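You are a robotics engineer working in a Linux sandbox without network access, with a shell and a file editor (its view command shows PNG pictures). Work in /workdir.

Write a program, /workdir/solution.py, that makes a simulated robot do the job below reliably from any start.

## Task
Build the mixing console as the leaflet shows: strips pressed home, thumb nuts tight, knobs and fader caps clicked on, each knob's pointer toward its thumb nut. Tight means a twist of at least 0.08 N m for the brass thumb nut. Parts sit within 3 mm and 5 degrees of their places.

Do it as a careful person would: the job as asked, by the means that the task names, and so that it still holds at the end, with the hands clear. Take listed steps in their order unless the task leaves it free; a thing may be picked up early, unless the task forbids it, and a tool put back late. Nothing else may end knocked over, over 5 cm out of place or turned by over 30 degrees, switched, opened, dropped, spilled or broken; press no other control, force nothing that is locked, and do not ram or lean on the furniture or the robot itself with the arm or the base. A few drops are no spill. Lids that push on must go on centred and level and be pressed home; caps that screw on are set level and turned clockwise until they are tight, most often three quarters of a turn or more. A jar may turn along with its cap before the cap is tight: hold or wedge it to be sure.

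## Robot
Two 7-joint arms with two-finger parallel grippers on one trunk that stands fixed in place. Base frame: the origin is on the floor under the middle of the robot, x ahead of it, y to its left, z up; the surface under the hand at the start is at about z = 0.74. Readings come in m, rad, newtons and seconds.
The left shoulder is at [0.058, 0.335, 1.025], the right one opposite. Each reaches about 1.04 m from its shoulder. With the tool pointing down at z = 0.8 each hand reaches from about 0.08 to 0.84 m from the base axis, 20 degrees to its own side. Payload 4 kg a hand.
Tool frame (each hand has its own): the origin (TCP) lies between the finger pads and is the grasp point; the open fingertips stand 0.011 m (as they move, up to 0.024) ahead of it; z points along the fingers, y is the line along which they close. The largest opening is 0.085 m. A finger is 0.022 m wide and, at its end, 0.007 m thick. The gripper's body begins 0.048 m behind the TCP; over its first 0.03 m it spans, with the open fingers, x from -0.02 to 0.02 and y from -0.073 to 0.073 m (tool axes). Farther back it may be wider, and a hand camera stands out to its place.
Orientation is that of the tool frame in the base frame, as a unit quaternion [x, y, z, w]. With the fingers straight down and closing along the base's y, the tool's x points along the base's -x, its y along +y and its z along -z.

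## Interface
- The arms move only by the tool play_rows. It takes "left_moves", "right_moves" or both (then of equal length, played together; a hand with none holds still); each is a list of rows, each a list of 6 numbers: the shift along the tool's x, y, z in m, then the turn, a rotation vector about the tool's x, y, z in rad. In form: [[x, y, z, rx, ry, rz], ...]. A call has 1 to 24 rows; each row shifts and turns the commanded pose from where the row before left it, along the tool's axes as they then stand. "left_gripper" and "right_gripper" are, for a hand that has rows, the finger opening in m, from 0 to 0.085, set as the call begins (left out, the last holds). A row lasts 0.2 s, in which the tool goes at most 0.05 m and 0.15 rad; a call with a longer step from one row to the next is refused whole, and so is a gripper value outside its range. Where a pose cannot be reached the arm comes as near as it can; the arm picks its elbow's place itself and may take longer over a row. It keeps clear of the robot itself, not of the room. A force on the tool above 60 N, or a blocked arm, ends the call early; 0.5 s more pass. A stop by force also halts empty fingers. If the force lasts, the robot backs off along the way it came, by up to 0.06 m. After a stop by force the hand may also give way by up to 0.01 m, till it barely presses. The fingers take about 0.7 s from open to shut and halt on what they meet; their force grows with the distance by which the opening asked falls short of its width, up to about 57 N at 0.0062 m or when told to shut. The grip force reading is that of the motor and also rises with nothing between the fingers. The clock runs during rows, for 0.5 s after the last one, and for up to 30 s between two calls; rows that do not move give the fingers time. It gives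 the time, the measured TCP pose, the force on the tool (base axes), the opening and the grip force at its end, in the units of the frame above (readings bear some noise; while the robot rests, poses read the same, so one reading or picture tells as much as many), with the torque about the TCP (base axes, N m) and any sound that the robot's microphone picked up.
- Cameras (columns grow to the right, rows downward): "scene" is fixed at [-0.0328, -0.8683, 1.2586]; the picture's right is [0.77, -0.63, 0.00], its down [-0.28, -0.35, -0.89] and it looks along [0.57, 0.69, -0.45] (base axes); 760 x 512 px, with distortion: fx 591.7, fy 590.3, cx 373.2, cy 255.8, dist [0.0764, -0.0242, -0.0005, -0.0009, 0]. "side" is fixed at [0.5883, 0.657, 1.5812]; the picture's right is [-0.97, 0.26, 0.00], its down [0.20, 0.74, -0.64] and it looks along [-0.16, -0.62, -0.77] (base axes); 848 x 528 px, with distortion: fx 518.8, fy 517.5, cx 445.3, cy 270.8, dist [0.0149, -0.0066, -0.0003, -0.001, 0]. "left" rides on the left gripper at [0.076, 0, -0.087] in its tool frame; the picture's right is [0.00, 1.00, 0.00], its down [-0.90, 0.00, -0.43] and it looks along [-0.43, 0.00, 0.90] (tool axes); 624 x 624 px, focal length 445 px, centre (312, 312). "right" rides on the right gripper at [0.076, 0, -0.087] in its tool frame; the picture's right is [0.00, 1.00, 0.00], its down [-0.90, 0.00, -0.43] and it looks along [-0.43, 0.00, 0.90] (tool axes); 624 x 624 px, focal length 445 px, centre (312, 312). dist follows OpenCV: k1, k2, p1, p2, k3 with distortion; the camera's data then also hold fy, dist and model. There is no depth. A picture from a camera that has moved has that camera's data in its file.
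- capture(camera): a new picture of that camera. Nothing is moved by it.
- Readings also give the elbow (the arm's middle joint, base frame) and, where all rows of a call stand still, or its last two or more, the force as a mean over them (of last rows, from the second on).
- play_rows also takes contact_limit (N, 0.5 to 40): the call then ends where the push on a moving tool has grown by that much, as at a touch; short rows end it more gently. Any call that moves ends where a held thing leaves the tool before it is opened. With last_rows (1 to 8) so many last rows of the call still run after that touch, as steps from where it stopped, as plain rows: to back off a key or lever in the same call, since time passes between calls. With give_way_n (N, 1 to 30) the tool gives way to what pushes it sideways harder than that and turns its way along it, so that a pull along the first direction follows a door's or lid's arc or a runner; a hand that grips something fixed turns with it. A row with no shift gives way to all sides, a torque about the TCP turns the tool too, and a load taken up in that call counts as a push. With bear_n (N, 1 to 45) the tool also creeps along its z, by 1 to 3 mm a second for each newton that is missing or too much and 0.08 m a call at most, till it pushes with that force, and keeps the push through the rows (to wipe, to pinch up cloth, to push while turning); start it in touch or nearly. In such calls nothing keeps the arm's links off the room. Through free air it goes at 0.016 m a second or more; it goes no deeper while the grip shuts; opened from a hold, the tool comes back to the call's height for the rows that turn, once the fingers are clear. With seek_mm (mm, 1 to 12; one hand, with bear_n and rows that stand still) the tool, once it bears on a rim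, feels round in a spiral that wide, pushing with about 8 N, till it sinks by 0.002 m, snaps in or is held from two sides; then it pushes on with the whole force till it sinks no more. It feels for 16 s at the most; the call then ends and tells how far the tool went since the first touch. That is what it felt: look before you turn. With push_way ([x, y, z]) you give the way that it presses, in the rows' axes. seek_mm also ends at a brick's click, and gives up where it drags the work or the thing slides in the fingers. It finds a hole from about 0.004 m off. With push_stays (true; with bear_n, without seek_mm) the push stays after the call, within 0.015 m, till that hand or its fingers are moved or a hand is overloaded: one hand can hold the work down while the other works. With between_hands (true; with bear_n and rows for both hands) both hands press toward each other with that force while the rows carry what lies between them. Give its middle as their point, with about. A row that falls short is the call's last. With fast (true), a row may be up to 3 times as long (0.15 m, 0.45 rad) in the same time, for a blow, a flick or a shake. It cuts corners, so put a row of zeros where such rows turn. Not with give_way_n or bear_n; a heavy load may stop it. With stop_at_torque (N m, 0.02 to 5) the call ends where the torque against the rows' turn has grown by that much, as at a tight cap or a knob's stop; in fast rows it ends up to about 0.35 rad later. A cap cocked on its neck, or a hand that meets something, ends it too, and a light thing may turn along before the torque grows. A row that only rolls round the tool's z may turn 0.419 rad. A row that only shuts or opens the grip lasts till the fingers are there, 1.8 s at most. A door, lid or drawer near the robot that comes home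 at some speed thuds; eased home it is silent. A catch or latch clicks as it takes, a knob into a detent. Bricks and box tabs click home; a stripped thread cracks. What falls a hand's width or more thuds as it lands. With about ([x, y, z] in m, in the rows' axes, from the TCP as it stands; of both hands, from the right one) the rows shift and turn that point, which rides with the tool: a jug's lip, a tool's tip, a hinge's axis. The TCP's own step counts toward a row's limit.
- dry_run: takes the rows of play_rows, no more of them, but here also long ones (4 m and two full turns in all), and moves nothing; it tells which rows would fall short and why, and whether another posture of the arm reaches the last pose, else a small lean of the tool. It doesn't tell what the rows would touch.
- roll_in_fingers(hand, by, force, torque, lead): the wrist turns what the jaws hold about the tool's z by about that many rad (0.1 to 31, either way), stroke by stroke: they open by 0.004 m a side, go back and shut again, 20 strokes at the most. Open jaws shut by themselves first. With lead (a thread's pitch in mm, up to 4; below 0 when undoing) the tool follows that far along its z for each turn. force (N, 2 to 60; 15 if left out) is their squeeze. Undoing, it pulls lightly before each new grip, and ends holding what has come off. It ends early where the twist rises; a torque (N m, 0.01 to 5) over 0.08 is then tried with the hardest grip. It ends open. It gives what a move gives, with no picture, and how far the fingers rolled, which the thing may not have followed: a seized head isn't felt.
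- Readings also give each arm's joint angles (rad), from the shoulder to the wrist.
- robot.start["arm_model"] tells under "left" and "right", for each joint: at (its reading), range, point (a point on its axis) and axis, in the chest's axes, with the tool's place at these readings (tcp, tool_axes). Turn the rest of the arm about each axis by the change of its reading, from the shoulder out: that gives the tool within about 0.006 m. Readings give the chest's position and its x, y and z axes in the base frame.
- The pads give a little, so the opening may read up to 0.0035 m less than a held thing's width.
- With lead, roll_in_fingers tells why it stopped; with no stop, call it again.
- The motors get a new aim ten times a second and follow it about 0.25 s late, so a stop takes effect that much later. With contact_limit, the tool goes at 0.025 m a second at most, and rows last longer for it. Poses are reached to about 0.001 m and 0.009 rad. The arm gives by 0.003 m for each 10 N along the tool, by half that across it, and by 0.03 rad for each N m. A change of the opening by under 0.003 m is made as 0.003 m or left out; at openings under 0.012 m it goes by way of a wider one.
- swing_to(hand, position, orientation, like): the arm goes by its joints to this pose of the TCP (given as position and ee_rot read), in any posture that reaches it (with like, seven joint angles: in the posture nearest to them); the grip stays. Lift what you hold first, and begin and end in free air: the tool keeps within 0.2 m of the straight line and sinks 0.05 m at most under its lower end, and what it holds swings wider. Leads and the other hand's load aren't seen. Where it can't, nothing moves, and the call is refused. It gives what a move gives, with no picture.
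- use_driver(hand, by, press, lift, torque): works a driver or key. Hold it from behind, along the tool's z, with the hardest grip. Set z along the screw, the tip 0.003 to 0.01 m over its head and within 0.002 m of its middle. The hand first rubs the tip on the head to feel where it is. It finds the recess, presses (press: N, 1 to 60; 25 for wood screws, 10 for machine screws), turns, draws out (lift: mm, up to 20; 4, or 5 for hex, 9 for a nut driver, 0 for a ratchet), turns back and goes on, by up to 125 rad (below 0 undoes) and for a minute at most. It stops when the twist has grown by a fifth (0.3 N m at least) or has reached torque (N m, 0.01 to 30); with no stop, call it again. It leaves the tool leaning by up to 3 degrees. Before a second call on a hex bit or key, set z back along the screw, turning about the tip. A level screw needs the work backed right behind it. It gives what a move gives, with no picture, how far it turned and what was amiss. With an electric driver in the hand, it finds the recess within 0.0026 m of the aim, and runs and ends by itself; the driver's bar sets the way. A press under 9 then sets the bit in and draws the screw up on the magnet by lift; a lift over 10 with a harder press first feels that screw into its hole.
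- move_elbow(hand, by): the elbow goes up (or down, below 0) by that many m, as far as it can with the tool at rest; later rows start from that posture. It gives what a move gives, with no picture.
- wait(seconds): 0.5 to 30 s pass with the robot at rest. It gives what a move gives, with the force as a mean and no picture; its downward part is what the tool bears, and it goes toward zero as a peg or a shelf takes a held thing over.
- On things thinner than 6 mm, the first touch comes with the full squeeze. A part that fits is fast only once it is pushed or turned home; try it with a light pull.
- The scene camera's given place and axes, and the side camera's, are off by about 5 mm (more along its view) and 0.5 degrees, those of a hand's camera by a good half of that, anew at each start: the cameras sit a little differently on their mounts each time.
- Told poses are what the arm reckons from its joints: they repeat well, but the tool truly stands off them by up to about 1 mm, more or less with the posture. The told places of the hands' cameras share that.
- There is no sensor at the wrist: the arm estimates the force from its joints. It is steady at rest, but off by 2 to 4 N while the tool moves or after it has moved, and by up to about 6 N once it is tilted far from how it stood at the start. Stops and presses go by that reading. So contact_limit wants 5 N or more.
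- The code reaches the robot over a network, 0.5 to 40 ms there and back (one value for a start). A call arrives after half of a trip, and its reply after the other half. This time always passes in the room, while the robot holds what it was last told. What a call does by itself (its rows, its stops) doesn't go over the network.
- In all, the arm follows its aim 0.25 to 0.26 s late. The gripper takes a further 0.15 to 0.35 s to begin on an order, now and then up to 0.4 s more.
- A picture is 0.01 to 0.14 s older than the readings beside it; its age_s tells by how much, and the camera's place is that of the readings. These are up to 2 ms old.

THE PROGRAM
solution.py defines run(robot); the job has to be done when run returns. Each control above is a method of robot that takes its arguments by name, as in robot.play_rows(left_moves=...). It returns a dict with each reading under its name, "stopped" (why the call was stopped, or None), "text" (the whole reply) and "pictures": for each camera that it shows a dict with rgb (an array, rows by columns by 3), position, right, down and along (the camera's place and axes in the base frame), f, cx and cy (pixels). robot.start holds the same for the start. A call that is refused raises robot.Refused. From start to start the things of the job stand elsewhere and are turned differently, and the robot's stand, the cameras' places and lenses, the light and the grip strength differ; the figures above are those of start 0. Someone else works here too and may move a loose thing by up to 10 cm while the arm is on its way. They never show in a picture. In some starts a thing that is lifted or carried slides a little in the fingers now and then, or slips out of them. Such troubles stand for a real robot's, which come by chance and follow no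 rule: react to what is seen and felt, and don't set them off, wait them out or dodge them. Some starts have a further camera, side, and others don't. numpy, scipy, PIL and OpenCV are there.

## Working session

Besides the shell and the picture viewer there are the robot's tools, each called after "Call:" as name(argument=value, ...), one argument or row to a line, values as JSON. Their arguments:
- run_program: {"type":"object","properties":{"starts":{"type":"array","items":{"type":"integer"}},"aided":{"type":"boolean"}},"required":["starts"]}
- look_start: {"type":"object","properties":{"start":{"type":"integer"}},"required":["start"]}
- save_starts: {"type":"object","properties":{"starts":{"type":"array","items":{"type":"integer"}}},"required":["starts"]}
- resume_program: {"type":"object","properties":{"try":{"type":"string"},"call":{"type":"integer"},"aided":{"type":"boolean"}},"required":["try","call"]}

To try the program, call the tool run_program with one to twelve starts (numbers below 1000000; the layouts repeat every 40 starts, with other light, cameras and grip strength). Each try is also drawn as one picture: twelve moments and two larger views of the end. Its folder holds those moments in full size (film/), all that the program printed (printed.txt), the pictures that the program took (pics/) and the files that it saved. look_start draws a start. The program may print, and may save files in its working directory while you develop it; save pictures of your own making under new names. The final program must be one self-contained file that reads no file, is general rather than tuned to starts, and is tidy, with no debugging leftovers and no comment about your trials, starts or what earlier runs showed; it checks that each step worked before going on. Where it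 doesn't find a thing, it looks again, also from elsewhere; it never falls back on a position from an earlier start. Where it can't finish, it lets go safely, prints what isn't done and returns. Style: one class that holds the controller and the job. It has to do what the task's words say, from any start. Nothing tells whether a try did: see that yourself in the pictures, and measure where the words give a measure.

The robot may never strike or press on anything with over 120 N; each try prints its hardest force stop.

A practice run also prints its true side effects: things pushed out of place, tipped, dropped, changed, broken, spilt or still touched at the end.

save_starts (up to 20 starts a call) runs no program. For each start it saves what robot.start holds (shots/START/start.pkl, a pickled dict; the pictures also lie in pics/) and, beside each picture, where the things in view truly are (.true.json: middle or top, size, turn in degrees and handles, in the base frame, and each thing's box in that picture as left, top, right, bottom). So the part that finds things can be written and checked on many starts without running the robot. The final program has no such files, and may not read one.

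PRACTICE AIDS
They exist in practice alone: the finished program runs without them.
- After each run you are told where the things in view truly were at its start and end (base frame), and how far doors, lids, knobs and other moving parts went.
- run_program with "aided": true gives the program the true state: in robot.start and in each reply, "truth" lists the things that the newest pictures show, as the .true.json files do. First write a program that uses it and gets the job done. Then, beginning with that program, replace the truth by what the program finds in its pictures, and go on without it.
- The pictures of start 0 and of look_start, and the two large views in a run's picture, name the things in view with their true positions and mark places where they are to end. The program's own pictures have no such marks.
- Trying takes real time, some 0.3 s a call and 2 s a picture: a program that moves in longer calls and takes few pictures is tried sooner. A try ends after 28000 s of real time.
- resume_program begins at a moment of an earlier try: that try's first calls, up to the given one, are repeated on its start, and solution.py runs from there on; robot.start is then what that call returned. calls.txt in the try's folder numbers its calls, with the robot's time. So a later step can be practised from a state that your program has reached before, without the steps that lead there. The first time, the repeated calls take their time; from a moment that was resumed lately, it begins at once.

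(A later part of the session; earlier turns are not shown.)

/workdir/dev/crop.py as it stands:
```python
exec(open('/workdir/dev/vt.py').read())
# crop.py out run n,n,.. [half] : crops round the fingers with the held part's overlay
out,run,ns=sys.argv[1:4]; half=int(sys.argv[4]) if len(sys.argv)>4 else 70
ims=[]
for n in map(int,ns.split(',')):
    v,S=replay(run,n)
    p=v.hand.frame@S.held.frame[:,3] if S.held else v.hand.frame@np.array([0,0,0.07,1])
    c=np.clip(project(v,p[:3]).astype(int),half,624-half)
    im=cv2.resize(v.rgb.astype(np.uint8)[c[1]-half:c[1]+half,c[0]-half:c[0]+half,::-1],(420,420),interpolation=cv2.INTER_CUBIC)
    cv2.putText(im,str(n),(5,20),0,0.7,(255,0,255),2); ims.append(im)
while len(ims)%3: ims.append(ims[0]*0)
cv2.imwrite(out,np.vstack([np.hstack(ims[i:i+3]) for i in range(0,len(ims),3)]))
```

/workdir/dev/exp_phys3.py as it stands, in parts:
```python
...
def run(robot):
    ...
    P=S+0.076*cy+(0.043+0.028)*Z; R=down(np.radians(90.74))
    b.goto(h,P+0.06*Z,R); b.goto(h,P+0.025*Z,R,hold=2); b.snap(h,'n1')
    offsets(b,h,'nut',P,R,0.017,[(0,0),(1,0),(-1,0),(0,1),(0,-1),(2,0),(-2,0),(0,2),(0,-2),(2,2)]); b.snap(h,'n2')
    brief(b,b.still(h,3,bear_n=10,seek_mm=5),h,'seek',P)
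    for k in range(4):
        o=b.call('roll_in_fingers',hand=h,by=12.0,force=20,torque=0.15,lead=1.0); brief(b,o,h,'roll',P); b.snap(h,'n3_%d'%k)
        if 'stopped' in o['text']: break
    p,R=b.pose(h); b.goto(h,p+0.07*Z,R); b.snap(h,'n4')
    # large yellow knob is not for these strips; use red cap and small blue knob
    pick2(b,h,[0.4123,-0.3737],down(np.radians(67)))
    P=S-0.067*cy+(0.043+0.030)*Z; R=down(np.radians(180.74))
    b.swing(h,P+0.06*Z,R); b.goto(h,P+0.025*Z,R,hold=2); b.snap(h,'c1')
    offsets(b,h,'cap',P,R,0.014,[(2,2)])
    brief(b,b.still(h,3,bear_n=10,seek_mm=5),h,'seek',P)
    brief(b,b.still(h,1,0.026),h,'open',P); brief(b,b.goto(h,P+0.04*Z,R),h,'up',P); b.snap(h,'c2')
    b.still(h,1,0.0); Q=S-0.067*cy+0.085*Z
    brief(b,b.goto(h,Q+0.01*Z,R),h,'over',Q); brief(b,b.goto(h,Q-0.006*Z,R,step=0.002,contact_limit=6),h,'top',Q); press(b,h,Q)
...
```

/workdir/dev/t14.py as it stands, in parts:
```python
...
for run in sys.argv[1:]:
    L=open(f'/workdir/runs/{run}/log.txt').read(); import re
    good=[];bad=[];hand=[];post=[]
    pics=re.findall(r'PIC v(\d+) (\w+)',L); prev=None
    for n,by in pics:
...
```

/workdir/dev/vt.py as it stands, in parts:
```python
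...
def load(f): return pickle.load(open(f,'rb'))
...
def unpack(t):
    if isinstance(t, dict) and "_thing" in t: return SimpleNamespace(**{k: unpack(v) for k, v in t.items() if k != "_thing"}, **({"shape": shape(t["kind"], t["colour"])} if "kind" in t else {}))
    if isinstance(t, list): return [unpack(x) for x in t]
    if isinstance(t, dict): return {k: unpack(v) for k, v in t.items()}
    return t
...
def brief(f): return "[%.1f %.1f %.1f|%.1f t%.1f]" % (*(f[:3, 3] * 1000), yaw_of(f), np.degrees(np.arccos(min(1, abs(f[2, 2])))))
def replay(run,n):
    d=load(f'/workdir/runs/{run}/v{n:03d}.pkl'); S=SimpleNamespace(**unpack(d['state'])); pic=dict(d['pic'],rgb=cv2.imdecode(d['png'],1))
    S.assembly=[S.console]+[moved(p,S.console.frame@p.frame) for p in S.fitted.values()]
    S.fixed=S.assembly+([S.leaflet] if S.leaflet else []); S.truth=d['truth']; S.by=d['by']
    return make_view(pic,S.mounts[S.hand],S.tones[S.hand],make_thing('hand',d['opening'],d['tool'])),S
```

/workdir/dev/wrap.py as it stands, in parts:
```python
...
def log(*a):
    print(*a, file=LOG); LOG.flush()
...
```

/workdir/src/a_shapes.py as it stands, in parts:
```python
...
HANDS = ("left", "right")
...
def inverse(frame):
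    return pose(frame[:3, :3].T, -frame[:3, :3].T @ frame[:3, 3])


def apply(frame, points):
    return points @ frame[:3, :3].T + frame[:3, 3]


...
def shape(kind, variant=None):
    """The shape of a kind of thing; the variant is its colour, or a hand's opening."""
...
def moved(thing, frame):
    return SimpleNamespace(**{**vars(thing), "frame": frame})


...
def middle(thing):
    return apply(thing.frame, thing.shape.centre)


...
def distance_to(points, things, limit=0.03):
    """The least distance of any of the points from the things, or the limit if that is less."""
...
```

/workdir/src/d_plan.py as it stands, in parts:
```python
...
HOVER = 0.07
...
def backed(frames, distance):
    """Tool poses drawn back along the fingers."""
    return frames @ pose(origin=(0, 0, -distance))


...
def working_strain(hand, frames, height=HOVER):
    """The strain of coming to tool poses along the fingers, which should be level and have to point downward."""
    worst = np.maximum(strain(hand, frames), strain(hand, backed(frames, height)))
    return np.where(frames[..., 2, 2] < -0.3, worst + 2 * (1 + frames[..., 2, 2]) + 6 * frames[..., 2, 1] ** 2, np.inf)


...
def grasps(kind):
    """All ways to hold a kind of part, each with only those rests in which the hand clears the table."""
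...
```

```bash
cd /workdir; grep -n "== bring" runs/020_start14/log.txt | tail -14; awk '/== bring small knob yellow/{c++} c>=1' runs/020_start14/log.txt | grep -v "fit console" | cut -c1-200 | sed -n 14,90p
```

```text
394:== bring nut blue call 291 real 1282
420:== bring nut blue call 309 real 1319
490:== bring large knob red call 360 real 1603
527:== bring large knob yellow call 385 real 1641
581:== bring large knob green call 423 real 1704
619:== bring large knob blue call 449 real 1742
657:== bring small knob red call 475 real 1780
700:== bring small knob yellow call 502 real 1817
774:== bring small knob yellow call 562 real 1899
786:== bring small knob yellow call 569 real 1926
798:== bring small knob yellow call 576 real 1951
810:== bring small knob yellow call 583 real 1974
822:== bring small knob green call 590 real 1998
880:== bring small knob blue call 630 real 2063
   c512 t1484 r n3 L [800.5 -358.2 790.6|-176.6 t21.9] w15.6 [-1.2 -0.9  0.2] q-0.0,1.0,0.1 r-0.26/-0.16 
   c513 t1486 r n6  [694.1 -324.7 797.2|-174.9 t21.9] w15.6 [-0.4 -1.4 -0.1] q0.0,0.8,0.1 r-0.27/-0.15 
   c514 t1487 r n1  [694.3 -324.8 781.1|-174.9 t22.0] w15.6 [-1.9  0.3  0.3] q0.0,0.8,0.0 r-0.28/-0.18 
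   c515 t1489 r n7 L [694.6 -326.6 770.9|-174.9 t22.0] w15.6 [-1.5 -0.2  0.9] q0.0,0.9,0.0 r-0.29/-0.20 ['stopped in row 7 (right hand): the force on the tool changed by as much as was asked; the comm
   c516 t1490 r n1  [694.6 -326.5 770.8|-174.9 t22.0] w27.6 [-1.4 -0.1  0.5] q0.0,0.9,0.0 r-0.29/-0.20 
   c517 t1491 r n1  [677.3 -327.7 811.4|-175.0 t22.0] w27.6 [-0.2 -0.5 -0.6] q0.0,0.8,0.0 r-0.28/-0.18 
 pick small knob [700.0 -325.0 740.0|140.0 t0.0] right tool [700.0 -325.0 768.1|-115.0 t0.0] rest None
   c518 t1494 r n12  [699.7 -325.6 840.2|-115.3 t0.3] w27.6 [-1.   0.4  1.9] q-0.0,1.0,-0.1 r-1.06/-1.11 
   c519 PIC v088 examine
      fit small knob [-0.  -0.1  0.   0.  -0.  -2.9] 109 0.90
  examine [700.5 -325.9 740.0|140.8 t0.0]
   c520 t1496 r n2  [700.6 -325.6 812.5|-114.0 t0.3] w27.6 [-0.8 -1.2  0.7] q-0.0,1.0,-0.1 r-1.08/-1.14 
   c521 t1496 r n1  [700.7 -325.9 790.8|-114.0 t0.2] w27.6 [0.6 0.6 1.7] q-0.0,1.0,-0.1 r-1.07/-1.14 
   c522 t1498 r n6 L [700.3 -325.9 766.6|-114.5 t0.1] w27.6 [-1.1 -1.9  1. ] q-0.0,1.1,-0.1 r-1.07/-1.13 
   c523 t1499 r n1  [700.4 -325.9 766.8|-114.5 t0.1] w15.6 [-1.2 -1.8  1.3] q-0.0,1.1,-0.1 r-1.07/-1.13 
   c524 t1500 r n3 L [700.1 -326.3 787.5|-114.5 t0.0] w15.6 [-1.4 -0.9  0. ] q-0.1,1.0,-0.1 r-1.07/-1.13 
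   c525 t1505 r n21  [604.6 14.2 853.2|110.0 t1.0] w15.2 [-0.1 -0.6  1. ] q0.7,1.0,0.4 r1.58/1.79 
   c526 t1506 r n3 L [605.1 13.9 839.0|109.0 t0.9] w15.2 [-0.6  0.4 -0.8] q0.7,1.0,0.4 r1.59/1.81 
   c527 PIC v089 aim
      fit small knob [-0.3  0.2 -0.  -0.   0.  -7.3] 33 0.82
      fit strip [ 0.1  0.2  0.  -0.   0.  -0.7] 179 0.60
  aim ('[605.1 14.2 822.0|108.7 t0.9]', 'held', '[-0.2 0.2 26.8|104.6 t0.0]')
   c528 t1508 r n1  [605.2 14.0 835.2|108.8 t1.0] w15.2 [0.7 0.8 0.1] q0.7,1.0,0.4 r1.59/1.81 
   c529 t1510 r n4 L [605.0 13.9 829.9|108.8 t1.1] w15.2 [ 0.3 -0.9 -0.6] q0.7,1.0,0.4 r1.59/1.81 ['stopped in row 4 (right hand): the force on the tool changed by as much as was asked; the commanded 
   c530 t1510 r n1  [605.2 13.9 829.8|108.8 t0.9] w15.2 [-0.6 -1.7  4.5] q0.7,1.0,0.4 r1.58/1.80 
   c531 t1511 r n1  [605.2 13.9 829.8|108.8 t1.0] w15.2 [-2.3 -2.7  8.9] q0.7,1.0,0.4 r1.58/1.80 
   c532 t1512 r n1  [605.1 13.9 829.8|108.8 t1.1] w15.2 [-1.7 -3.  12.1] q0.7,1.0,0.4 r1.59/1.81 
   c533 t1512 r n1  [605.0 13.9 829.8|108.8 t1.3] w15.2 [-2.3 -3.2 15.9] q0.7,1.0,0.4 r1.58/1.81 
   c534 t1513 r n1  [605.0 13.8 829.8|108.8 t1.5] w15.2 [-2.3 -2.8 19. ] q0.7,1.0,0.4 r1.58/1.81 
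   c535 t1514 r n1  [604.9 13.8 829.8|108.9 t1.8] w15.2 [-2.  -2.2 22.6] q0.7,1.0,0.4 r1.58/1.80 
   c536 t1515 r n1  [604.8 13.7 829.8|108.8 t2.1] w15.2 [-1.4 -2.3 26.1] q0.7,1.0,0.4 r1.58/1.80 
   c537 t1515 r n1  [604.8 13.6 829.6|108.9 t2.1] w15.2 [-2.9 -3.5 30.3] q0.7,1.0,0.4 r1.58/1.80 
   c538 t1516 r n1  [605.2 13.9 829.6|108.8 t0.9] w15.2 [1.3 0.  4.5] q0.7,1.0,0.4 r1.59/1.81 
   c539 t1518 r n1  [605.1 13.8 829.6|108.8 t0.9] w24.4 [ 1.2 -0.3  0.5] q0.7,1.0,0.4 r1.59/1.81 
   c540 t1518 r n1  [604.1 13.2 872.2|108.8 t1.1] w24.4 [0.  0.1 0.4] q0.7,1.0,0.4 r1.60/1.81 
 PRESS_TOP
   c541 t1519 r n1  [604.4 13.4 871.8|108.8 t0.6] w0.0 [0.1 0.2 0.6] q0.7,1.0,0.4 r1.61/1.81 
   c542 t1520 r n1  [605.1 14.3 848.6|109.0 t0.3] w0.0 [-0.3 -1.7  0.9] q0.7,1.0,0.4 r1.60/1.80 
   c543 t1521 r n1  [603.9 13.9 846.7|108.3 t0.3] w0.0 [-0.2 -0.3  0.6] q0.7,1.0,0.4 r1.61/1.82 
   c544 t1522 r n1  [605.4 14.4 847.4|108.9 t0.3] w0.0 [ 0.4 -0.2  0.8] q0.7,1.0,0.4 r1.61/1.81 
   c545 t1523 r n3 L [604.2 14.4 835.0|109.0 t0.4] w0.0 [ 0.3 -0.9  0.3] q0.7,1.0,0.4 r1.60/1.81 
   c546 t1523 r n1  [604.9 14.5 834.3|109.0 t0.3] w0.0 [ 0.8 -0.7  2.4] q0.7,1.0,0.4 r1.60/1.81 
   c547 t1524 r n1  [605.2 14.9 834.1|109.0 t0.2] w0.0 [0.7 0.2 7.7] q0.7,1.0,0.4 r1.60/1.81 
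   c548 t1525 r n1  [605.9 15.5 834.1|109.0 t0.2] w0.0 [ 0.3  0.4 11.5] q0.7,1.0,0.4 r1.60/1.81 
   c549 t1526 r n1  [607.5 17.3 833.5|109.0 t0.6] w0.0 [ 1.6  1.8 14.2] q0.7,1.0,0.4 r1.60/1.81 
   c550 t1526 r n1  [608.4 18.1 832.6|109.0 t0.8] w0.0 [ 2.6  1.4 15.8] q0.7,1.0,0.4 r1.60/1.81 
   c551 t1527 r n1  [610.4 19.7 832.0|109.1 t1.2] w0.0 [ 2.7  1.3 19. ] q0.7,1.0,0.4 r1.60/1.81 
   c552 t1528 r n1  [610.5 19.8 831.9|109.1 t1.2] w0.0 [ 0.2 -0.3 23. ] q0.7,1.0,0.4 r1.60/1.81 
   c553 t1528 r n1  [610.5 19.8 831.8|109.1 t1.2] w0.0 [-1.5 -1.3 27.3] q0.7,1.0,0.4 r1.60/1.81 
   c554 t1529 r n1  [610.5 19.8 831.8|109.0 t1.3] w0.0 [-3.3 -2.5 31.7] q0.7,1.0,0.4 r1.61/1.82 
   c555 t1530 r n1  [610.4 19.8 831.7|109.0 t1.6] w0.0 [-2.2 -2.9 35.1] q0.7,1.0,0.4 r1.60/1.82 
   c556 t1530 r n1  [610.3 19.8 831.7|109.0 t1.7] w0.0 [-2.7 -2.8 39.2] q0.7,1.0,0.4 r1.60/1.82 
   c557 t1531 r n1  [610.2 19.7 831.7|109.0 t2.0] w0.0 [-1.7 -2.8 41.4] q0.7,1.0,0.4 r1.60/1.82 
   c558 t1532 r n1  [610.1 19.7 831.7|109.0 t2.3] w0.0 [-2.2 -2.6 45. ] q0.7,1.0,0.4 r1.60/1.82 
   c559 t1533 r n1  [610.0 19.7 831.6|109.1 t2.5] w0.0 [-2.2 -2.1 48.6] q0.7,1.0,0.4 r1.60/1.82 
   c560 t1534 r n1  [610.5 19.7 832.4|109.0 t2.7] w0.0 [-1.  -1.2  4. ] q0.7,1.0,0.4 r1.60/1.82 ['stops so far: 1', 'stopped in row 1 (right hand): the arm was blocked; the commanded pose is now the m
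   c561 t1535 r n1  [609.6 18.9 861.5|109.0 t2.7] w30.0 [-0.3 -0.4  0.1] q0.7,1.0,0.4 r1.61/1.82 ['stops so far: 1']
!!  RuntimeError('the small knob did not go home')
!! attempt bring RuntimeError('the small knob did not go home')
   c562 t1536 r n2  [609.9 18.7 911.6|109.0 t2.7] w30.0 [-1.1 -0.4  0.9] q0.7,0.9,0.5 r1.63/1.82 ['stops so far: 1']
== bring small knob yellow call 562 real 1899
 INSPECT small knob 2 [605.1 14.3 795.2|4.2 t0.9] False 0.00
   c563 t1538 r n5  [605.3 15.3 903.9|92.4 t0.3] w84.8 [ 0.   0.2 -0.1] q0.7,1.0,0.5 r1.89/2.09 ['stops so far: 1']
   c564 PIC v090 look_at
   c565 t1542 r n18  [604.8 12.9 903.7|-147.5 t0.1] w84.8 [ 0.  -0.2  1.6] q0.6,0.9,0.1 r-0.03/-0.00 ['stops so far: 1']
   c566 PIC v091 look_at
   c567 t1547 r n18  [604.8 15.3 904.2|-27.3 t0.4] w84.8 [-0.2 -1.1  0.6] q0.4,1.0,-0.3 r-1.96/-2.09 ['stops so far: 1']
   c568 PIC v092 look_at
 inspected [('small knob', 2, '[623.2 -1.0 801.3|-144.9 t89.7]')]
!!  RuntimeError('the hands cannot get at it')
!! attempt bring RuntimeError('the hands cannot get at it')
   c569 t1558 r n2  [604.6 14.9 953.5|-27.3 t0.4] w84.8 [ 0.3 -1.3 -0.4] q0.5,0.9,-0.3 r-1.98/-2.09 ['stops so far: 1']
== bring small knob yellow call 569 real 1926
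 INSPECT small knob 2 [623.2 -1.0 801.3|-144.9 t89.7] False 0.00
   c570 t1559 r n4  [618.2 6.7 901.9|-28.4 t0.2] w84.8 [-1.2  0.   0.4] q0.4,1.0,-0.3 r-1.98/-2.10 ['stops so far: 1']
   c571 PIC v093 look_at
   c572 t1564 r n18  [618.1 6.7 901.6|-148.4 t0.5] w84.8 [-1.1 -1.3  0.4] q0.6,0.9,0.1 r-0.04/-0.01 ['stops so far: 1']
```

```bash
cd /workdir; python3 dev/crop.py dev/o.png 020_start14 88,89,90 80; python3 - <<'E'
exec(open('/workdir/dev/vt.py').read())
for n in (88,89,90):
    v,S=replay('020_start14',n)
    print(n,brief(v.hand.frame),[ (t['name'],t['centre'],t['yaw'],t['tilt']) for t in S.truth if 'small yellow' in t['name']])
E
grep -A75 "== bring nut yellow" runs/020_start11/log.txt | grep -vE "fit console|take_in" | cut -c1-250 | sed -n 16,62p
```

```text
88 [699.7 -325.6 840.2|-115.3 t0.3] [('small yellow knob', [0.701, -0.326, 0.749], 142.0, 0)]
89 [605.1 13.9 839.0|109.0 t0.9] [('small yellow knob', [0.606, 0.013, 0.823], 2.0, 1)]
90 [605.3 15.3 903.9|92.4 t0.3] [('small yellow knob', [0.62, 0.006, 0.801], -144.0, 90)]
 pick nut [423.6 330.0 740.0|-0.0 t0.0] left tool [423.6 330.0 769.7|135.0 t0.0] rest None
   c185 t473 l n24  [423.4 330.7 838.8|135.0 t0.2] w32.3 [1.5 2.2 2.2] q0.1,0.4,0.1 r0.89/0.78 
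   c186 PIC v036 examine
      fit nut [-0.4 -0.   0.  -0.  -0.   0. ] 120 0.94
  examine [423.4 330.3 740.1|0.0 t0.0]
   c187 t475 l n2  [423.8 330.6 814.8|135.0 t0.3] w32.3 [0. 3. 1.] q0.1,0.5,0.1 r0.89/0.77 
   c188 t476 l n1  [423.6 329.9 791.6|135.0 t0.1] w32.3 [1.1 0.6 1.7] q0.1,0.6,0.1 r0.90/0.77 
   c189 t477 l n1  [423.7 330.0 792.3|135.0 t0.1] w32.3 [0.9 0.  0.7] q0.1,0.6,0.1 r0.90/0.77 
   c190 t478 l n1  [422.8 330.5 792.0|135.0 t0.1] w32.3 [1.3 1.  0.5] q0.1,0.6,0.1 r0.90/0.78 
   c191 t479 l n6 L [423.2 330.6 769.5|135.0 t0.4] w32.3 [0.8 1.9 2. ] q0.1,0.6,0.1 r0.90/0.76 
   c192 t480 l n1  [423.3 330.6 769.5|135.0 t0.4] w20.9 [0.8 2.  2.1] q0.1,0.6,0.1 r0.90/0.76 
   c193 t482 l n3 L [423.6 329.8 789.9|135.0 t0.3] w20.9 [ 0.6  0.9 -2. ] q0.1,0.6,0.1 r0.89/0.76 
   c194 t485 l n15  [447.2 8.8 854.5|-136.3 t0.4] w20.9 [ 0.9  1.4 -2.1] q1.0,0.7,0.6 r-1.06/-1.45 
   c195 t486 l n3 L [447.5 9.2 840.4|-136.5 t0.1] w20.9 [ 0.2  0.3 -0.3] q1.0,0.7,0.6 r-1.06/-1.46 
   c196 PIC v037 aim
      fit nut [ 1.  -0.8  0.  -0.  -0.  -0. ] 76 0.89
  aim ('[446.8 9.3 823.7|-136.5 t0.0]', 'held', '[1.3 -0.8 29.4|135.0 t0.0]')
   c197 t488 l n1  [446.7 9.7 837.5|-136.5 t0.1] w20.9 [0.2 0.  2. ] q1.0,0.7,0.6 r-1.06/-1.46 
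   c198 t488 l n1  [447.0 9.5 837.9|-136.5 t0.1] w20.9 [0.3 0.  1.9] q1.0,0.7,0.6 r-1.06/-1.46 
   c199 t490 l n4 L [446.1 8.7 828.7|-136.5 t0.1] w20.5 [1.8 1.  2.9] q1.0,0.7,0.6 r-1.05/-1.46 ['stopped in row 4 (left hand): the force on the tool changed by as much as was asked; the commanded pose now li']
   c200 t553 l n0  [446.6 9.1 827.7|-66.9 t0.6] w31.2 [2.2 1.7 1. ] q0.2,0.9,-1.0 r2.95/-2.68 ['fingers rolled: 17.628', 'strokes: 6']
   c201 t624 l n0  [446.4 9.7 827.1|-67.4 t0.8] w31.2 [-0.3  2.2  0.1] q0.1,0.9,-1.0 r2.93/-2.66 ['fingers rolled: 15.708', 'strokes: 6']
   c202 t661 l n0  [446.7 8.8 827.5|108.4 t0.7] w30.8 [ 2.2 -0.1  0.9] q0.5,0.7,-0.3 r0.36/0.54 ['fingers rolled: 3.822', 'strokes: 4', 'stopped: the twist at the wrist rose to the torque asked for']
   c203 t723 l n0  [446.5 9.0 829.9|-12.2 t1.0] w31.5 [0.8 2.6 0.4] q1.2,0.8,0.9 r-3.02/2.63 ['fingers rolled: -13.614', 'strokes: 5']
   c204 t726 l n15 L [446.2 9.3 824.0|-136.4 t0.2] w31.5 [ 1.3  1.  -0.5] q0.9,0.7,0.4 r-1.19/-1.46 
   c205 t728 l n1  [446.2 9.3 824.0|-136.3 t0.2] w28.9 [ 1.3  1.  -0.6] q0.9,0.7,0.4 r-1.19/-1.46 
   c206 t728 l n1  [446.5 9.0 869.5|-136.3 t0.2] w28.9 [ 2.4  0.8 -0.6] q0.9,0.6,0.4 r-1.21/-1.47 
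!!  RuntimeError('the nut did not go home')
!! attempt bring RuntimeError('the nut did not go home')
   c207 t729 l n2  [446.8 9.3 919.5|-136.3 t0.3] w28.9 [0.9 0.5 0.1] q0.9,0.6,0.4 r-1.24/-1.46 
== bring nut yellow call 207 real 1068
 INSPECT nut None [447.2 10.8 794.3|88.7 t0.0] False 0.00
   c208 t732 l n7  [446.3 11.0 900.7|-99.6 t0.4] w85.1 [1.4 0.8 1.3] q1.0,0.6,0.6 r-1.76/-2.10 
   c209 PIC v038 look_at
   c210 t736 l n18  [448.4 10.9 902.8|140.3 t0.3] w85.1 [1.5 1.6 2.2] q0.7,0.6,0.0 r0.02/-0.00 
   c211 PIC v039 look_at
   c212 t741 l n18  [446.8 9.7 901.2|19.9 t0.1] w85.1 [ 1.8  2.7 -0.1] q0.4,0.7,-0.5 r1.82/2.10 
   c213 PIC v040 look_at
 inspected [('nut', None, '[447.0 9.6 795.5|-0.0 t0.0]')]
 pick nut [447.0 9.6 795.5|-0.0 t0.0] left tool [447.0 9.6 825.2|45.0 t0.0] rest None
   c214 t750 l n6  [446.4 10.0 895.0|45.0 t0.1] w31.9 [1.2 0.  1. ] q0.4,0.6,-0.4 r1.45/1.66 
   c215 PIC v041 examine
      fit nut [ 0.1  0.1  0.   0.   0.  -0. ] 121 0.95
  examine [446.8 9.9 795.6|-0.0 t0.0]
   c216 t751 l n2  [447.1 9.8 869.7|45.0 t0.1] w31.9 [2.7 1.1 1.2] q0.5,0.7,-0.4 r1.43/1.66 
   c217 t752 l n1  [447.2 10.2 848.2|45.0 t0.1] w31.9 [2.3 0.5 1.5] q0.5,0.7,-0.4 r1.42/1.66 
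   c218 t753 l n1  [446.2 9.4 848.0|45.0 t0.1] w31.9 [1.4 2.  1.6] q0.5,0.7,-0.4 r1.42/1.66 
```

View /workdir/dev/o.png

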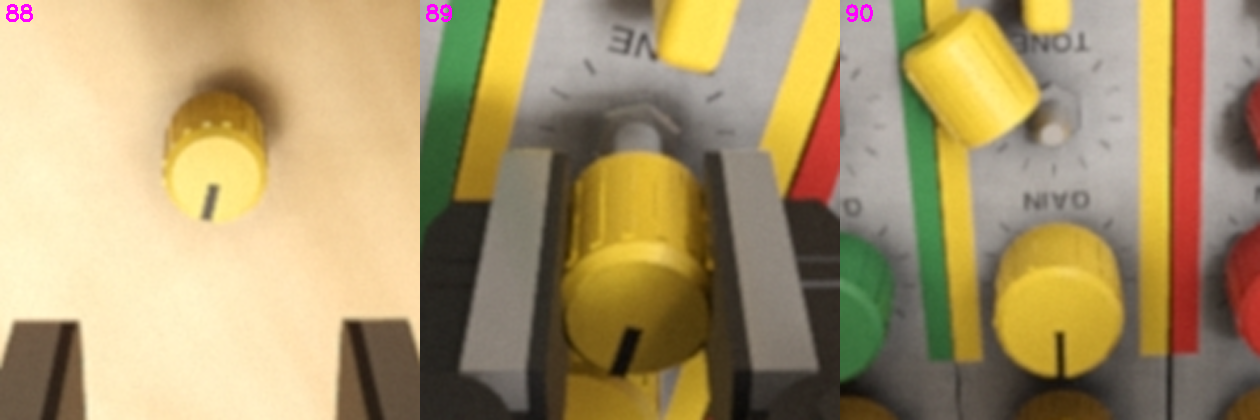

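```bash
cd /workdir; cat > dev/stops.py <<'E'
import sys,re,collections,numpy as np
R=collections.defaultdict(list); T=[]
for f in sys.argv[1:]:
    for b in open(f+'/log.txt').read().split('== bring ')[1:]:
        kind=' '.join(b.split(' call')[0].split()[:-1]); parts=b.split('  aim (')[1:]
        for i,p in enumerate(parts):
            gz=float(re.match(r"'\[\S+ \S+ ([\d.]+)",p).group(1))
            m=re.findall(r"n\d+ L \[\S+ \S+ ([\d.]+)",p.split('PIC')[0].split('PRESS_TOP')[0].split('fingers rolled')[0])
            if not m: continue
            R[kind,'in' if i==len(parts)-1 else 'miss'].append(round(float(m[-1])-gz,1))
        r=[float(x) for x in re.findall(r"fingers rolled: ([-\d.]+)",b)]
        if r: T.append(round(sum(r)))
for k in sorted(R):
    v=sorted(R[k]); print(k,len(v),v if len(v)<16 else (v[:7],np.median(v),v[-7:]))
print(sorted(T))
E
python3 dev/stops.py runs/017_start* runs/020_start{1,2,3,5,9,11,13,14,23} runs/014_start*; grep -B1 -A3 "PIC.*aim" runs/020_start11/log.txt | grep "fit console" | awk '{print $0}' | cut -c14-70 | paste - - - 
```

```text
('cap', 'in') 56 ([-0.7, -0.5, -0.1, 0.0, 0.1, 0.2, 0.3], np.float64(0.9), [1.7, 2.2, 2.4, 2.8, 5.9, 6.0, 8.4])
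('cap', 'miss') 41 ([6.9, 7.0, 7.1, 7.1, 7.2, 7.5, 7.6], np.float64(8.5), [9.0, 9.1, 9.1, 9.2, 9.5, 9.7, 11.1])
('large knob', 'in') 59 ([-0.3, 0.1, 0.1, 0.3, 0.3, 0.4, 0.4], np.float64(0.9), [1.5, 6.4, 7.4, 7.6, 7.6, 7.7, 7.7])
('nut', 'in') 62 ([3.9, 4.0, 4.0, 4.2, 4.6, 4.8, 4.8], np.float64(5.5), [5.9, 5.9, 6.0, 6.0, 6.0, 6.1, 6.1])
('small knob', 'in') 57 ([-0.9, -0.5, -0.4, -0.2, 0.1, 0.2, 0.3], np.float64(0.8), [1.7, 6.7, 7.2, 7.4, 7.4, 7.5, 7.9])
('small knob', 'miss') 39 ([8.2, 8.5, 8.6, 8.7, 8.9, 8.9, 9.1], np.float64(10.3), [12.1, 12.2, 12.3, 13.4, 13.6, 14.4, 15.6])
('strip', 'in') 66 ([-1.4, 0.6, 0.7, 0.7, 0.7, 0.7, 0.7], np.float64(1.3), [2.4, 2.4, 2.5, 4.7, 7.6, 35.1, 38.9])
('strip', 'miss') 22 ([37.8, 38.2, 38.4, 38.4, 38.5, 38.6, 38.6], np.float64(38.8), [38.9, 39.2, 39.4, 39.4, 39.4, 39.9, 40.8])
[0, 13, 24, 37, 37, 37, 37, 37, 37, 37, 37, 37, 37, 37, 37, 37, 37, 37, 37, 37, 37, 37, 37, 37, 37, 37, 37, 38, 38, 38, 38, 38, 38, 38, 38, 38, 38, 38, 38, 38, 38, 38, 38, 38, 38, 38, 38, 38, 38, 38, 38, 38, 38, 38, 38, 38, 38, 38, 38, 38, 38, 38, 38, 38]
sole [ 0.4  0.3 -0.5  0.   0.   1. ] 233 0.95	sole [-0.3 -0.6  0.9  0.   0.  -0.2] 489 0.93	sole [-0.4  0.3  0.6 -0.   0.   0.6] 462 0.66
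sole [ 1.  -0.6  0.1 -0.   0.  -0.5] 594 0.68	sole [ 0.  -0.4  0.1  0.   0.   4. ] 316 0.66	sole [-0.4  1.9  0.3 -0.   0.   0.7] 487 0.59
sole [ 0.8  0.2 -0.2  0.  -0.   2. ] 575 0.62	sole [ 0.   1.6  0.1 -0.   0.   2.4] 625 0.63	sole [ 0.4  0.8 -0.4  0.   0.   2.4] 563 0.62
sole [-0.2 -0.3 -0.3  0.  -0.  -1. ] 787 0.72	sole [ 0.2 -0.5 -0.   0.   0.  -0.1] 989 0.65	sole [-1.3  0.4  0.3  0.  -0.  -2.3] 1034 0.75
sole [ 0.8  0.8 -0.1 -0.   0.   1.4] 882 0.63	sole [-0.  -1.4  0.2  0.   0.  -0.9] 865 0.58	sole [-0.3  0.  -0.2  0.   0.   0.6] 1058 0.62
sole [-0.2  0.2  0.4  0.   0.   0.1] 855 0.70	sole [-0.3 -0.1 -0.1  0.   0.  -0.3] 841 0.69	sole [-0.2  0.6  0.9 -0.   0.  -0.1] 461 0.65
sole [ 0.   0.  -0.1 -0.   0.   0.9] 422 0.65	sole [-0.4  1.2 -0.4  0.   0.   2.7] 551 0.59	sole [-0.1  0.   0.  -0.   0.  -2. ] 604 0.59
sole [ 0.1 -0.4  0.6  0.   0.  -1.3] 676 0.71		
```

View /workdir/runs/020_start14/film.png

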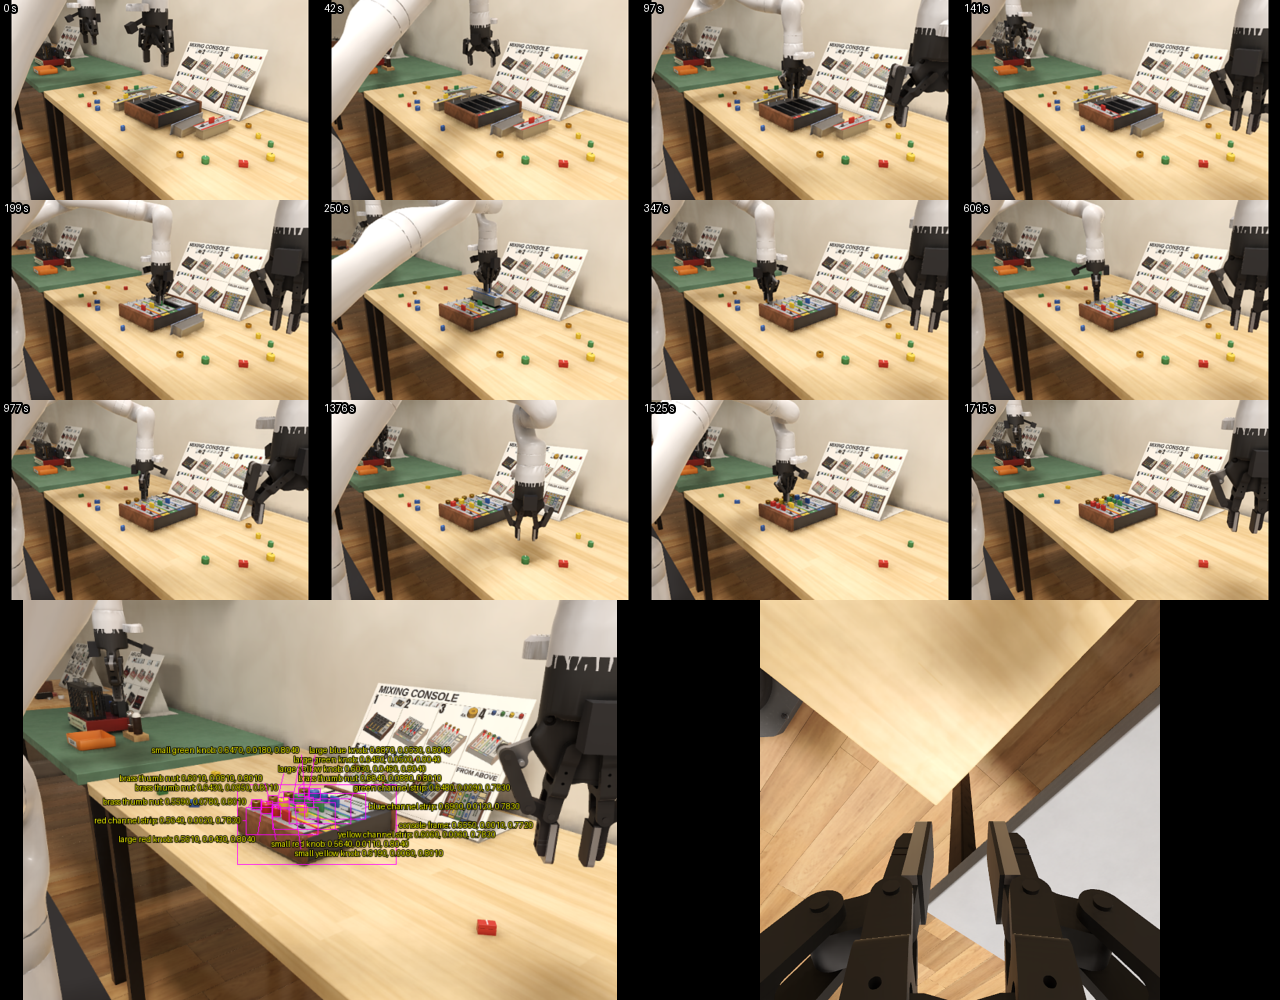

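```bash
cd /workdir; for f in runs/017_start4 runs/019_start2 runs/020_start{2,13,14,23}; do echo == $f; grep -E -B3 "^!!  Runtime.*slipped" $f/log.txt | grep -E "^   c" | cut -c1-150 | tail -n 30 | sed -E 's/ q[-0-9.,]+ r[-0-9./]+//'; done; awk '/== bring strip green/{c++} c>=1' runs/020_start13/log.txt | awk '/== bring strip blue/{exit} 1' | grep -E "pick|INSPECT|inspected|take_in|look_at|!!|examine" | sed 's/np.float64//g' | cut -c1-330
```

```text
== runs/017_start4
   c192 t457 r n1  [414.0 -280.3 769.2|135.2 t0.1] w20.8 [ 0.9 -0.2  0.8] 
   c193 t459 r n3 L [413.9 -280.8 789.2|135.2 t0.1] w20.8 [0.4 0.3 0.5] 
   c194 t460 r n18  [424.4 -177.9 811.0|131.6 t0.5] w0.0 [0.8 0.3 0.6] ['stopped in row 6 (right hand): the held thing left th
== runs/019_start2
   c76 t155 r n1  [698.8 -449.4 811.0|-169.6 t0.5] w6.7 [0.1 0.6 0.7] 
   c77 t156 r n3 L [698.6 -449.5 831.6|-169.6 t0.4] w6.7 [-1.3  0.5 -3.2] 
   c78 t158 r n24  [632.7 -275.5 884.0|-113.3 t0.1] w0.0 [-0.5 -0.2  0.6] ['stopped in row 10 (right hand): the held thing l
== runs/020_start2
   c536 t1497 l n1  [589.8 360.7 768.0|-62.8 t0.0] w14.0 [0.1 1.7 1.5] 
   c537 t1498 l n3 L [589.3 360.2 787.7|-62.8 t0.0] w14.0 [ 1.6  0.6 -0.2] 
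   c538 t1502 l n20  [486.7 69.7 851.1|-156.6 t0.6] w0.0 [0.  1.6 1.2] ['stopped in row 15 (left hand): the held thing left 
   c589 t1570 l n1  [413.6 429.8 768.5|-96.2 t0.5] w14.0 [0.  0.1 1.8] 
   c590 t1572 l n3 L [413.0 429.9 788.7|-96.3 t0.5] w14.0 [ 0.3  0.6 -0.2] 
   c591 t1574 l n21  [432.4 173.1 811.8|-143.2 t0.3] w0.0 [0.3 1.2 0.8] ['stopped in row 11 (left hand): the held thing left
== runs/020_start13
   c134 t211 l n1  [600.5 297.7 811.5|-169.4 t0.3] w6.7 [-2.6 -0.6  0.6] 
   c135 t212 l n3 L [600.3 297.9 831.1|-169.4 t0.3] w6.7 [-2.9  0.6 -1.9] 
   c136 t215 l n13  [522.7 89.7 894.1|-171.5 t0.3] w0.0 [-1.4  0.   1.1] ['stopped in row 11 (left hand): the held thing le
   c249 t382 l n1  [350.7 0.0 769.7|-160.0 t0.2] w20.4 [-2.9  0.8  3.4] 
   c250 t383 l n3 L [350.1 -0.3 790.3|-160.0 t0.2] w20.4 [-1.2 -0.9 -0.3] 
   c251 t385 l n17  [399.2 30.0 851.2|179.8 t0.2] w0.0 [ 0.3 -1.   2.1] ['stopped in row 5 (left hand): the held thing left
   c358 t915 l n1  [344.8 474.0 770.1|-164.7 t11.0] w19.9 [-2.4  1.1  0.9] 
   c359 t916 l n3 L [345.2 474.5 789.6|-164.7 t10.9] w19.9 [-1.  -0.6  0.3] 
   c360 t918 l n5  [398.0 497.8 794.9|-165.2 t11.3] w0.0 [-1.9  0.  -1.4] ['stopped in row 4 (left hand): the held thing left
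== runs/020_start14
   c300 t1012 r n1  [848.7 -287.0 769.1|-165.3 t21.5] w20.4 [ 0.  -1.2  0.3] 
   c301 t1013 r n3 L [848.3 -286.8 790.2|-165.3 t21.5] w20.4 [ 0.1 -1.6  0.2] 
   c302 t1018 r n24  [569.5 169.7 795.1|-124.9 t22.2] w0.0 [-0.3 -0.2  0.3] ['stopped in row 24 (right hand): the held thin
== runs/020_start23
   c508 t1444 r n1  [675.3 -424.8 768.1|69.7 t0.6] w14.0 [-0.9  1.5  0.7] 
   c509 t1446 r n3 L [675.1 -424.7 788.5|69.7 t0.5] w14.0 [-1.4  1.3  0.8] 
   c510 t1447 r n19  [647.2 -333.5 794.2|95.8 t0.5] w0.0 [-1.3  0.7  1.1] ['stopped in row 5 (right hand): the held thing left
   c612 t1597 l n1  [622.7 311.6 768.0|53.7 t0.1] w14.0 [ 0.7 -0.1  3.7] 
   c613 t1598 l n3 L [622.8 311.6 789.2|53.7 t0.1] w14.0 [ 1.1 -0.5  3.6] 
   c614 t1602 l n21  [581.6 36.0 854.1|146.1 t0.8] w0.0 [ 1.3 -0.5  1. ] ['stopped in row 15 (left hand): the held thing left 
 pick strip [804.7 300.5 756.4|-92.6 t84.0] left tool [758.1 322.0 778.7|177.4 t6.0] rest [730.7 293.3 756.4|-80.0 t84.0]
   c98 PIC v023 examine
  examine [803.3 299.2 756.3|-92.6 t83.9]
 pick strip [730.7 293.3 756.4|-80.0 t84.0] left tool [696.0 357.3 776.8|-80.0 t39.0] rest [625.1 300.0 740.0|-80.0 t0.0]
   c113 PIC v025 examine
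  take_in 0.2s - [('small knob', 4, '[692.2 -260.9 740.0|-69.0 t0.0]', True, (0.2))] + []
  examine [731.1 296.5 754.9|-80.1 t83.6]
 pick strip [625.1 300.0 740.0|-80.0 t0.0] left tool [602.4 296.0 811.3|-170.0 t0.0] rest None
   c128 PIC v027 examine
  take_in 0.4s - [('large knob', 1, '[515.2 411.0 740.0|78.0 t0.0]', True, (0.28)), ('cap', 4, '[562.8 398.2 740.0|-6.9 t0.0]', True, (0.27))] + [('large knob', 1, '[513.4 410.2 740.0|78.0 t0.0]', True, (0.19)), ('cap', 4, '[561.7 397.5 740.0|-6.9 t0.0]', True, (0.21))]
  examine [622.7 301.8 739.8|-79.8 t0.2]
!!  RuntimeError('the strip has slipped')
!! attempt bring RuntimeError('the strip has slipped')
   c139 PIC v028 look_at
  take_in 1.0s - [] + [('strip', 3, '[557.3 186.9 809.6|-96.0 t84.0]', False, 0.0)]
 INSPECT strip 3 [557.3 186.9 809.6|-96.0 t84.0] False 0.00
   c141 PIC v029 look_at
   c143 PIC v030 look_at
   c145 PIC v031 look_at
 inspected [('strip', 3, '[553.7 177.4 810.5|-93.7 t55.5]')]
 pick strip [553.7 177.4 810.5|-93.7 t55.5] left tool [527.5 123.8 858.2|86.3 t30.5] rest [675.0 350.1 740.0|-20.0 t0.0]
   c147 PIC v032 examine
  examine [553.9 175.9 810.6|-93.3 t55.6]
 pick strip [675.0 350.1 740.0|-20.0 t0.0] left tool [667.2 328.5 811.3|-110.0 t0.0] rest None
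   c162 PIC v034 examine
  take_in 0.3s - [('cap', 4, '[561.7 397.5 740.0|-6.9 t0.0]', True, (0.21))] + [('cap', 4, '[561.5 397.2 740.0|-6.9 t0.0]', True, (0.2))]
  examine [679.0 350.7 740.0|-20.1 t0.2]
```

```bash
cd /workdir; cat dev/t13.py; cat > dev/t16.py <<'E'
exec(open('/workdir/dev/vt.py').read())
S=SimpleNamespace(**unpack(load('runs/020_start14/s0569.pkl')))
fixed=[S.console]+[moved(p,S.console.frame@p.frame) for p in S.fitted.values()]
part=[p for p in S.loose if p.kind=='small knob' and p.colour==2][0]
print(brief(inverse(S.console.frame)@part.frame), apply(inverse(S.console.frame),middle(part)))
R=[]
for g in grasps(part.kind):
    f=part.frame@g.frame
    if not g.rests or min(working_strain(h,f) for h in HANDS)==np.inf: continue
    pts=np.vstack([apply(backed(f,b),shape('hand',g.opening).surface) for b in (0,0.012,0.03,HOVER)])
    R.append((distance_to(pts,fixed,0.012)*1000,g.cost,g.opening,brief(f)))
for r in sorted(R,reverse=True)[:8]: print(r)
E
python3 dev/t16.py
```

```text
# planner test: random dropped poses on the table and on the console
exec(open('/workdir/dev/vt.py').read())
rng=np.random.default_rng(int(sys.argv[1]))
for run in sys.argv[2:]:
    S=SimpleNamespace(**unpack(load(run+'/map.pkl')))
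    if worst_stretch(S.console.frame)>FULL_STRETCH-0.004: S.console=moved(S.console,plan_console(S.console,S.console.frame,S.loose))
    fitted=[]; out=[]; t0=time.time()
    for kind,bay in product(STEPS,COLOURS):
        part=[p for p in S.loose if p.kind==kind and p.colour in(bay,None)][0]; goal=S.console.frame@seat_of(kind,bay)
        S.loose=[p for p in S.loose if p is not part]; fixed=[S.console,S.leaflet]+fitted
        for trial in range(2):
            for _ in range(500):
                U=undersides(kind); u=U[rng.integers(len(U))]; on=trial==1 and kind!='strip'
                place=apply(S.console.frame,np.r_[rng.uniform(-.1,.1),rng.uniform(-.08,.09),0]) if on else (middle(part)+middle(S.console))/2+rng.normal(0,.07,3)
                q=resting(kind,part.colour,yawed(rng.uniform(0,6.3))@lying_on(u),place,DECK_Z+0.0003 if on else TABLE_Z)
                if distance_to(apply(q.frame,q.shape.surface),fixed+S.loose)>0 and 0.25<place[0]: break
            txt='C' if on else 'T'; txt+='%+d:'%round(q.frame[2,2]); q0=q
            for k in range(6):
                plan=plan_part(q,goal,fixed,S.loose+[q],S.bench,lambda h,f:0)
                if plan is None: txt+='FAIL:%s:%s'%(kind,brief(inverse(S.console.frame)@q.frame)); break
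                tilt=np.degrees(np.arccos(min(1,-(q.frame@plan.grasp.frame)[2,2])))
                txt+=plan.hand[0]+('%d'%round(tilt) if tilt>2 else '')+('n' if plan.grasp.opening-plan.grasp.width<0.008 else '')
                if plan.rest is None: break
                txt+='>'; q=moved(q,plan.rest)
            if k==5: pickle.dump((q.kind,q.colour,q.frame,goal,[(t.kind,t.colour,t.frame) for t in fixed],[(t.kind,t.colour,t.frame) for t in S.loose],S.bench),open("/tmp/loop.pkl","wb"))
            out.append(txt)
        fitted.append(moved(part,goal))
    print(run,' '.join(out),'%.1fs'%(time.time()-t0))
[-30.9 1.6 60.9|126.6 t89.9] [-0.036  0.009  0.061]
(np.float64(-0.188595389489293), 3.0, 0.024, '[623.8 10.3 825.3|35.1 t0.3]')
(np.float64(-0.188595389489293), 3.0, 0.024, '[623.8 10.3 825.3|-144.9 t0.3]')
(np.float64(-0.2244503334121895), 3.0, 0.024, '[623.8 10.3 821.3|35.1 t0.3]')
(np.float64(-0.2244503334121895), 3.0, 0.024, '[623.8 10.3 821.3|-144.9 t0.3]')
(np.float64(-0.4064638628870237), 3.0, 0.024, '[617.6 6.0 826.3|35.1 t15.0]')
(np.float64(-0.4064638628870237), 3.0, 0.024, '[617.6 6.0 826.3|-144.9 t15.0]')
(np.float64(-0.4099157326381371), 3.0, 0.024, '[614.8 4.0 822.1|35.1 t30.0]')
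(np.float64(-0.4099157326381371), 3.0, 0.024, '[614.8 4.0 822.1|-144.9 t30.0]')
```

```bash
cd /workdir; for s in 13 14; do awk '/== bring large knob yellow/{c++} /== bring large knob green/{exit} c>=1' runs/020_start$s/log.txt | grep -E "pick|PIC|examine|aim|fit large|TWIST" | cut -c1-130; done; python3 - <<'E'
exec(open('/workdir/dev/vt.py').read())
import re
for run in ('020_start13','020_start14'):
    b=open(f'runs/{run}/log.txt').read().split('== bring large knob yellow')[1].split('== bring')[0]
    for n in re.findall(r'PIC v(\d+)',b):
        v,S=replay(run,int(n)); print(run,n,S.by,[(t['centre'],t['yaw'],t['tilt']) for t in S.truth if 'large yellow' in t['name']], brief(v.hand.frame))
E
```

```text
 pick large knob [404.8 -224.4 740.0|39.0 t0.0] left tool [404.8 -224.4 767.9|129.0 t0.0] rest None
   c453 PIC v077 examine
      fit large knob [-0.2  0.2 -0.   0.   0.   2.3] 153 0.96
  examine [404.1 -223.7 740.0|36.1 t0.0]
   c462 PIC v078 examine
  examine None
 pick large knob [423.7 -274.9 740.0|33.0 t0.0] right tool [423.7 -274.9 767.9|-57.0 t0.0] rest None
   c466 PIC v079 examine
      fit large knob [  0.1  -0.2  -0.   -0.   -0.  -20.2] 157 0.98
  examine [425.3 -275.6 740.0|34.8 t0.0]
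   c474 PIC v080 aim
      fit large knob [ -0.4   0.4   0.    0.   -0.  -11. ] 54 0.65
  aim ('[565.8 104.5 824.9|-172.1 t0.0]', 'held', '[0.3 0.4 28.8|-90.6 t0.0]')
   c491 PIC v081 check_seat
      fit large knob [-0.3 -0.  -0.1 -0.   0.  35.3] 149 0.97
 TWIST 20.1
   c500 PIC v082 check_seat
      fit large knob [ -0.4  -0.1  -0.2  -0.   -0.  -82.3] 137 0.97
 TWIST 4.7
   c509 PIC v083 check_seat
      fit large knob [-0.3 -0.  -0.1 -0.   0.   8.5] 153 0.97
 pick large knob [713.1 -458.5 740.0|-81.0 t0.0] right tool [713.1 -458.5 767.9|-171.0 t0.0] rest None
   c388 PIC v073 examine
      fit large knob [-0.3 -0.3  0.  -0.  -0.  35.8] 147 0.90
  examine [713.1 -457.8 740.0|-84.9 t0.0]
   c398 PIC v074 aim
      fit large knob [ 0.1 -0.8  0.   0.  -0.   5.5] 73 0.89
  aim ('[602.0 46.4 823.3|-85.3 t0.9]', 'held', '[0.2 -0.8 28.0|-89.7 t0.0]')
   c414 PIC v075 check_seat
      fit large knob [ 0.3 -0.2 -0.2 -0.   0.  16.1] 151 0.97
 TWIST -18.9
   c423 PIC v076 check_seat
      fit large knob [ 0.6 -0.4 -0.4 -0.   0.   2.3] 152 0.97
020_start13 077 examine [([0.405, -0.225, 0.749], 36.0, 0)] [405.2 -225.9 839.4|129.1 t0.3]
020_start13 078 examine [([0.424, -0.276, 0.749], 35.0, 0)] [404.3 -223.3 838.1|126.3 t0.1]
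020_start13 079 examine [([0.424, -0.276, 0.749], 35.0, 0)] [424.0 -276.7 837.9|-57.2 t0.1]
020_start13 080 aim [([0.567, 0.105, 0.821], -107.0, 0)] [565.8 105.3 840.3|-171.9 t0.2]
020_start13 081 check_seat [([0.566, 0.104, 0.804], -105.0, 0)] [564.9 103.5 865.9|-171.7 t0.3]
020_start13 082 check_seat [([0.566, 0.104, 0.804], -85.0, 0)] [565.6 104.4 864.4|-151.6 t0.2]
020_start13 083 check_seat [([0.566, 0.104, 0.804], -80.0, 0)] [565.8 104.7 867.3|-166.4 t0.3]
020_start14 073 examine [([0.714, -0.458, 0.749], -85.0, 0)] [712.7 -459.4 836.9|-170.9 t0.3]
020_start14 074 aim [([0.604, 0.046, 0.821], 5.0, 1)] [603.0 45.8 840.0|-85.4 t1.1]
020_start14 075 check_seat [([0.603, 0.046, 0.804], 24.0, 0)] [599.9 45.8 864.2|-85.5 t1.1]
020_start14 076 check_seat [([0.603, 0.046, 0.804], 5.0, 0)] [601.1 46.1 868.5|-104.3 t0.6]
```

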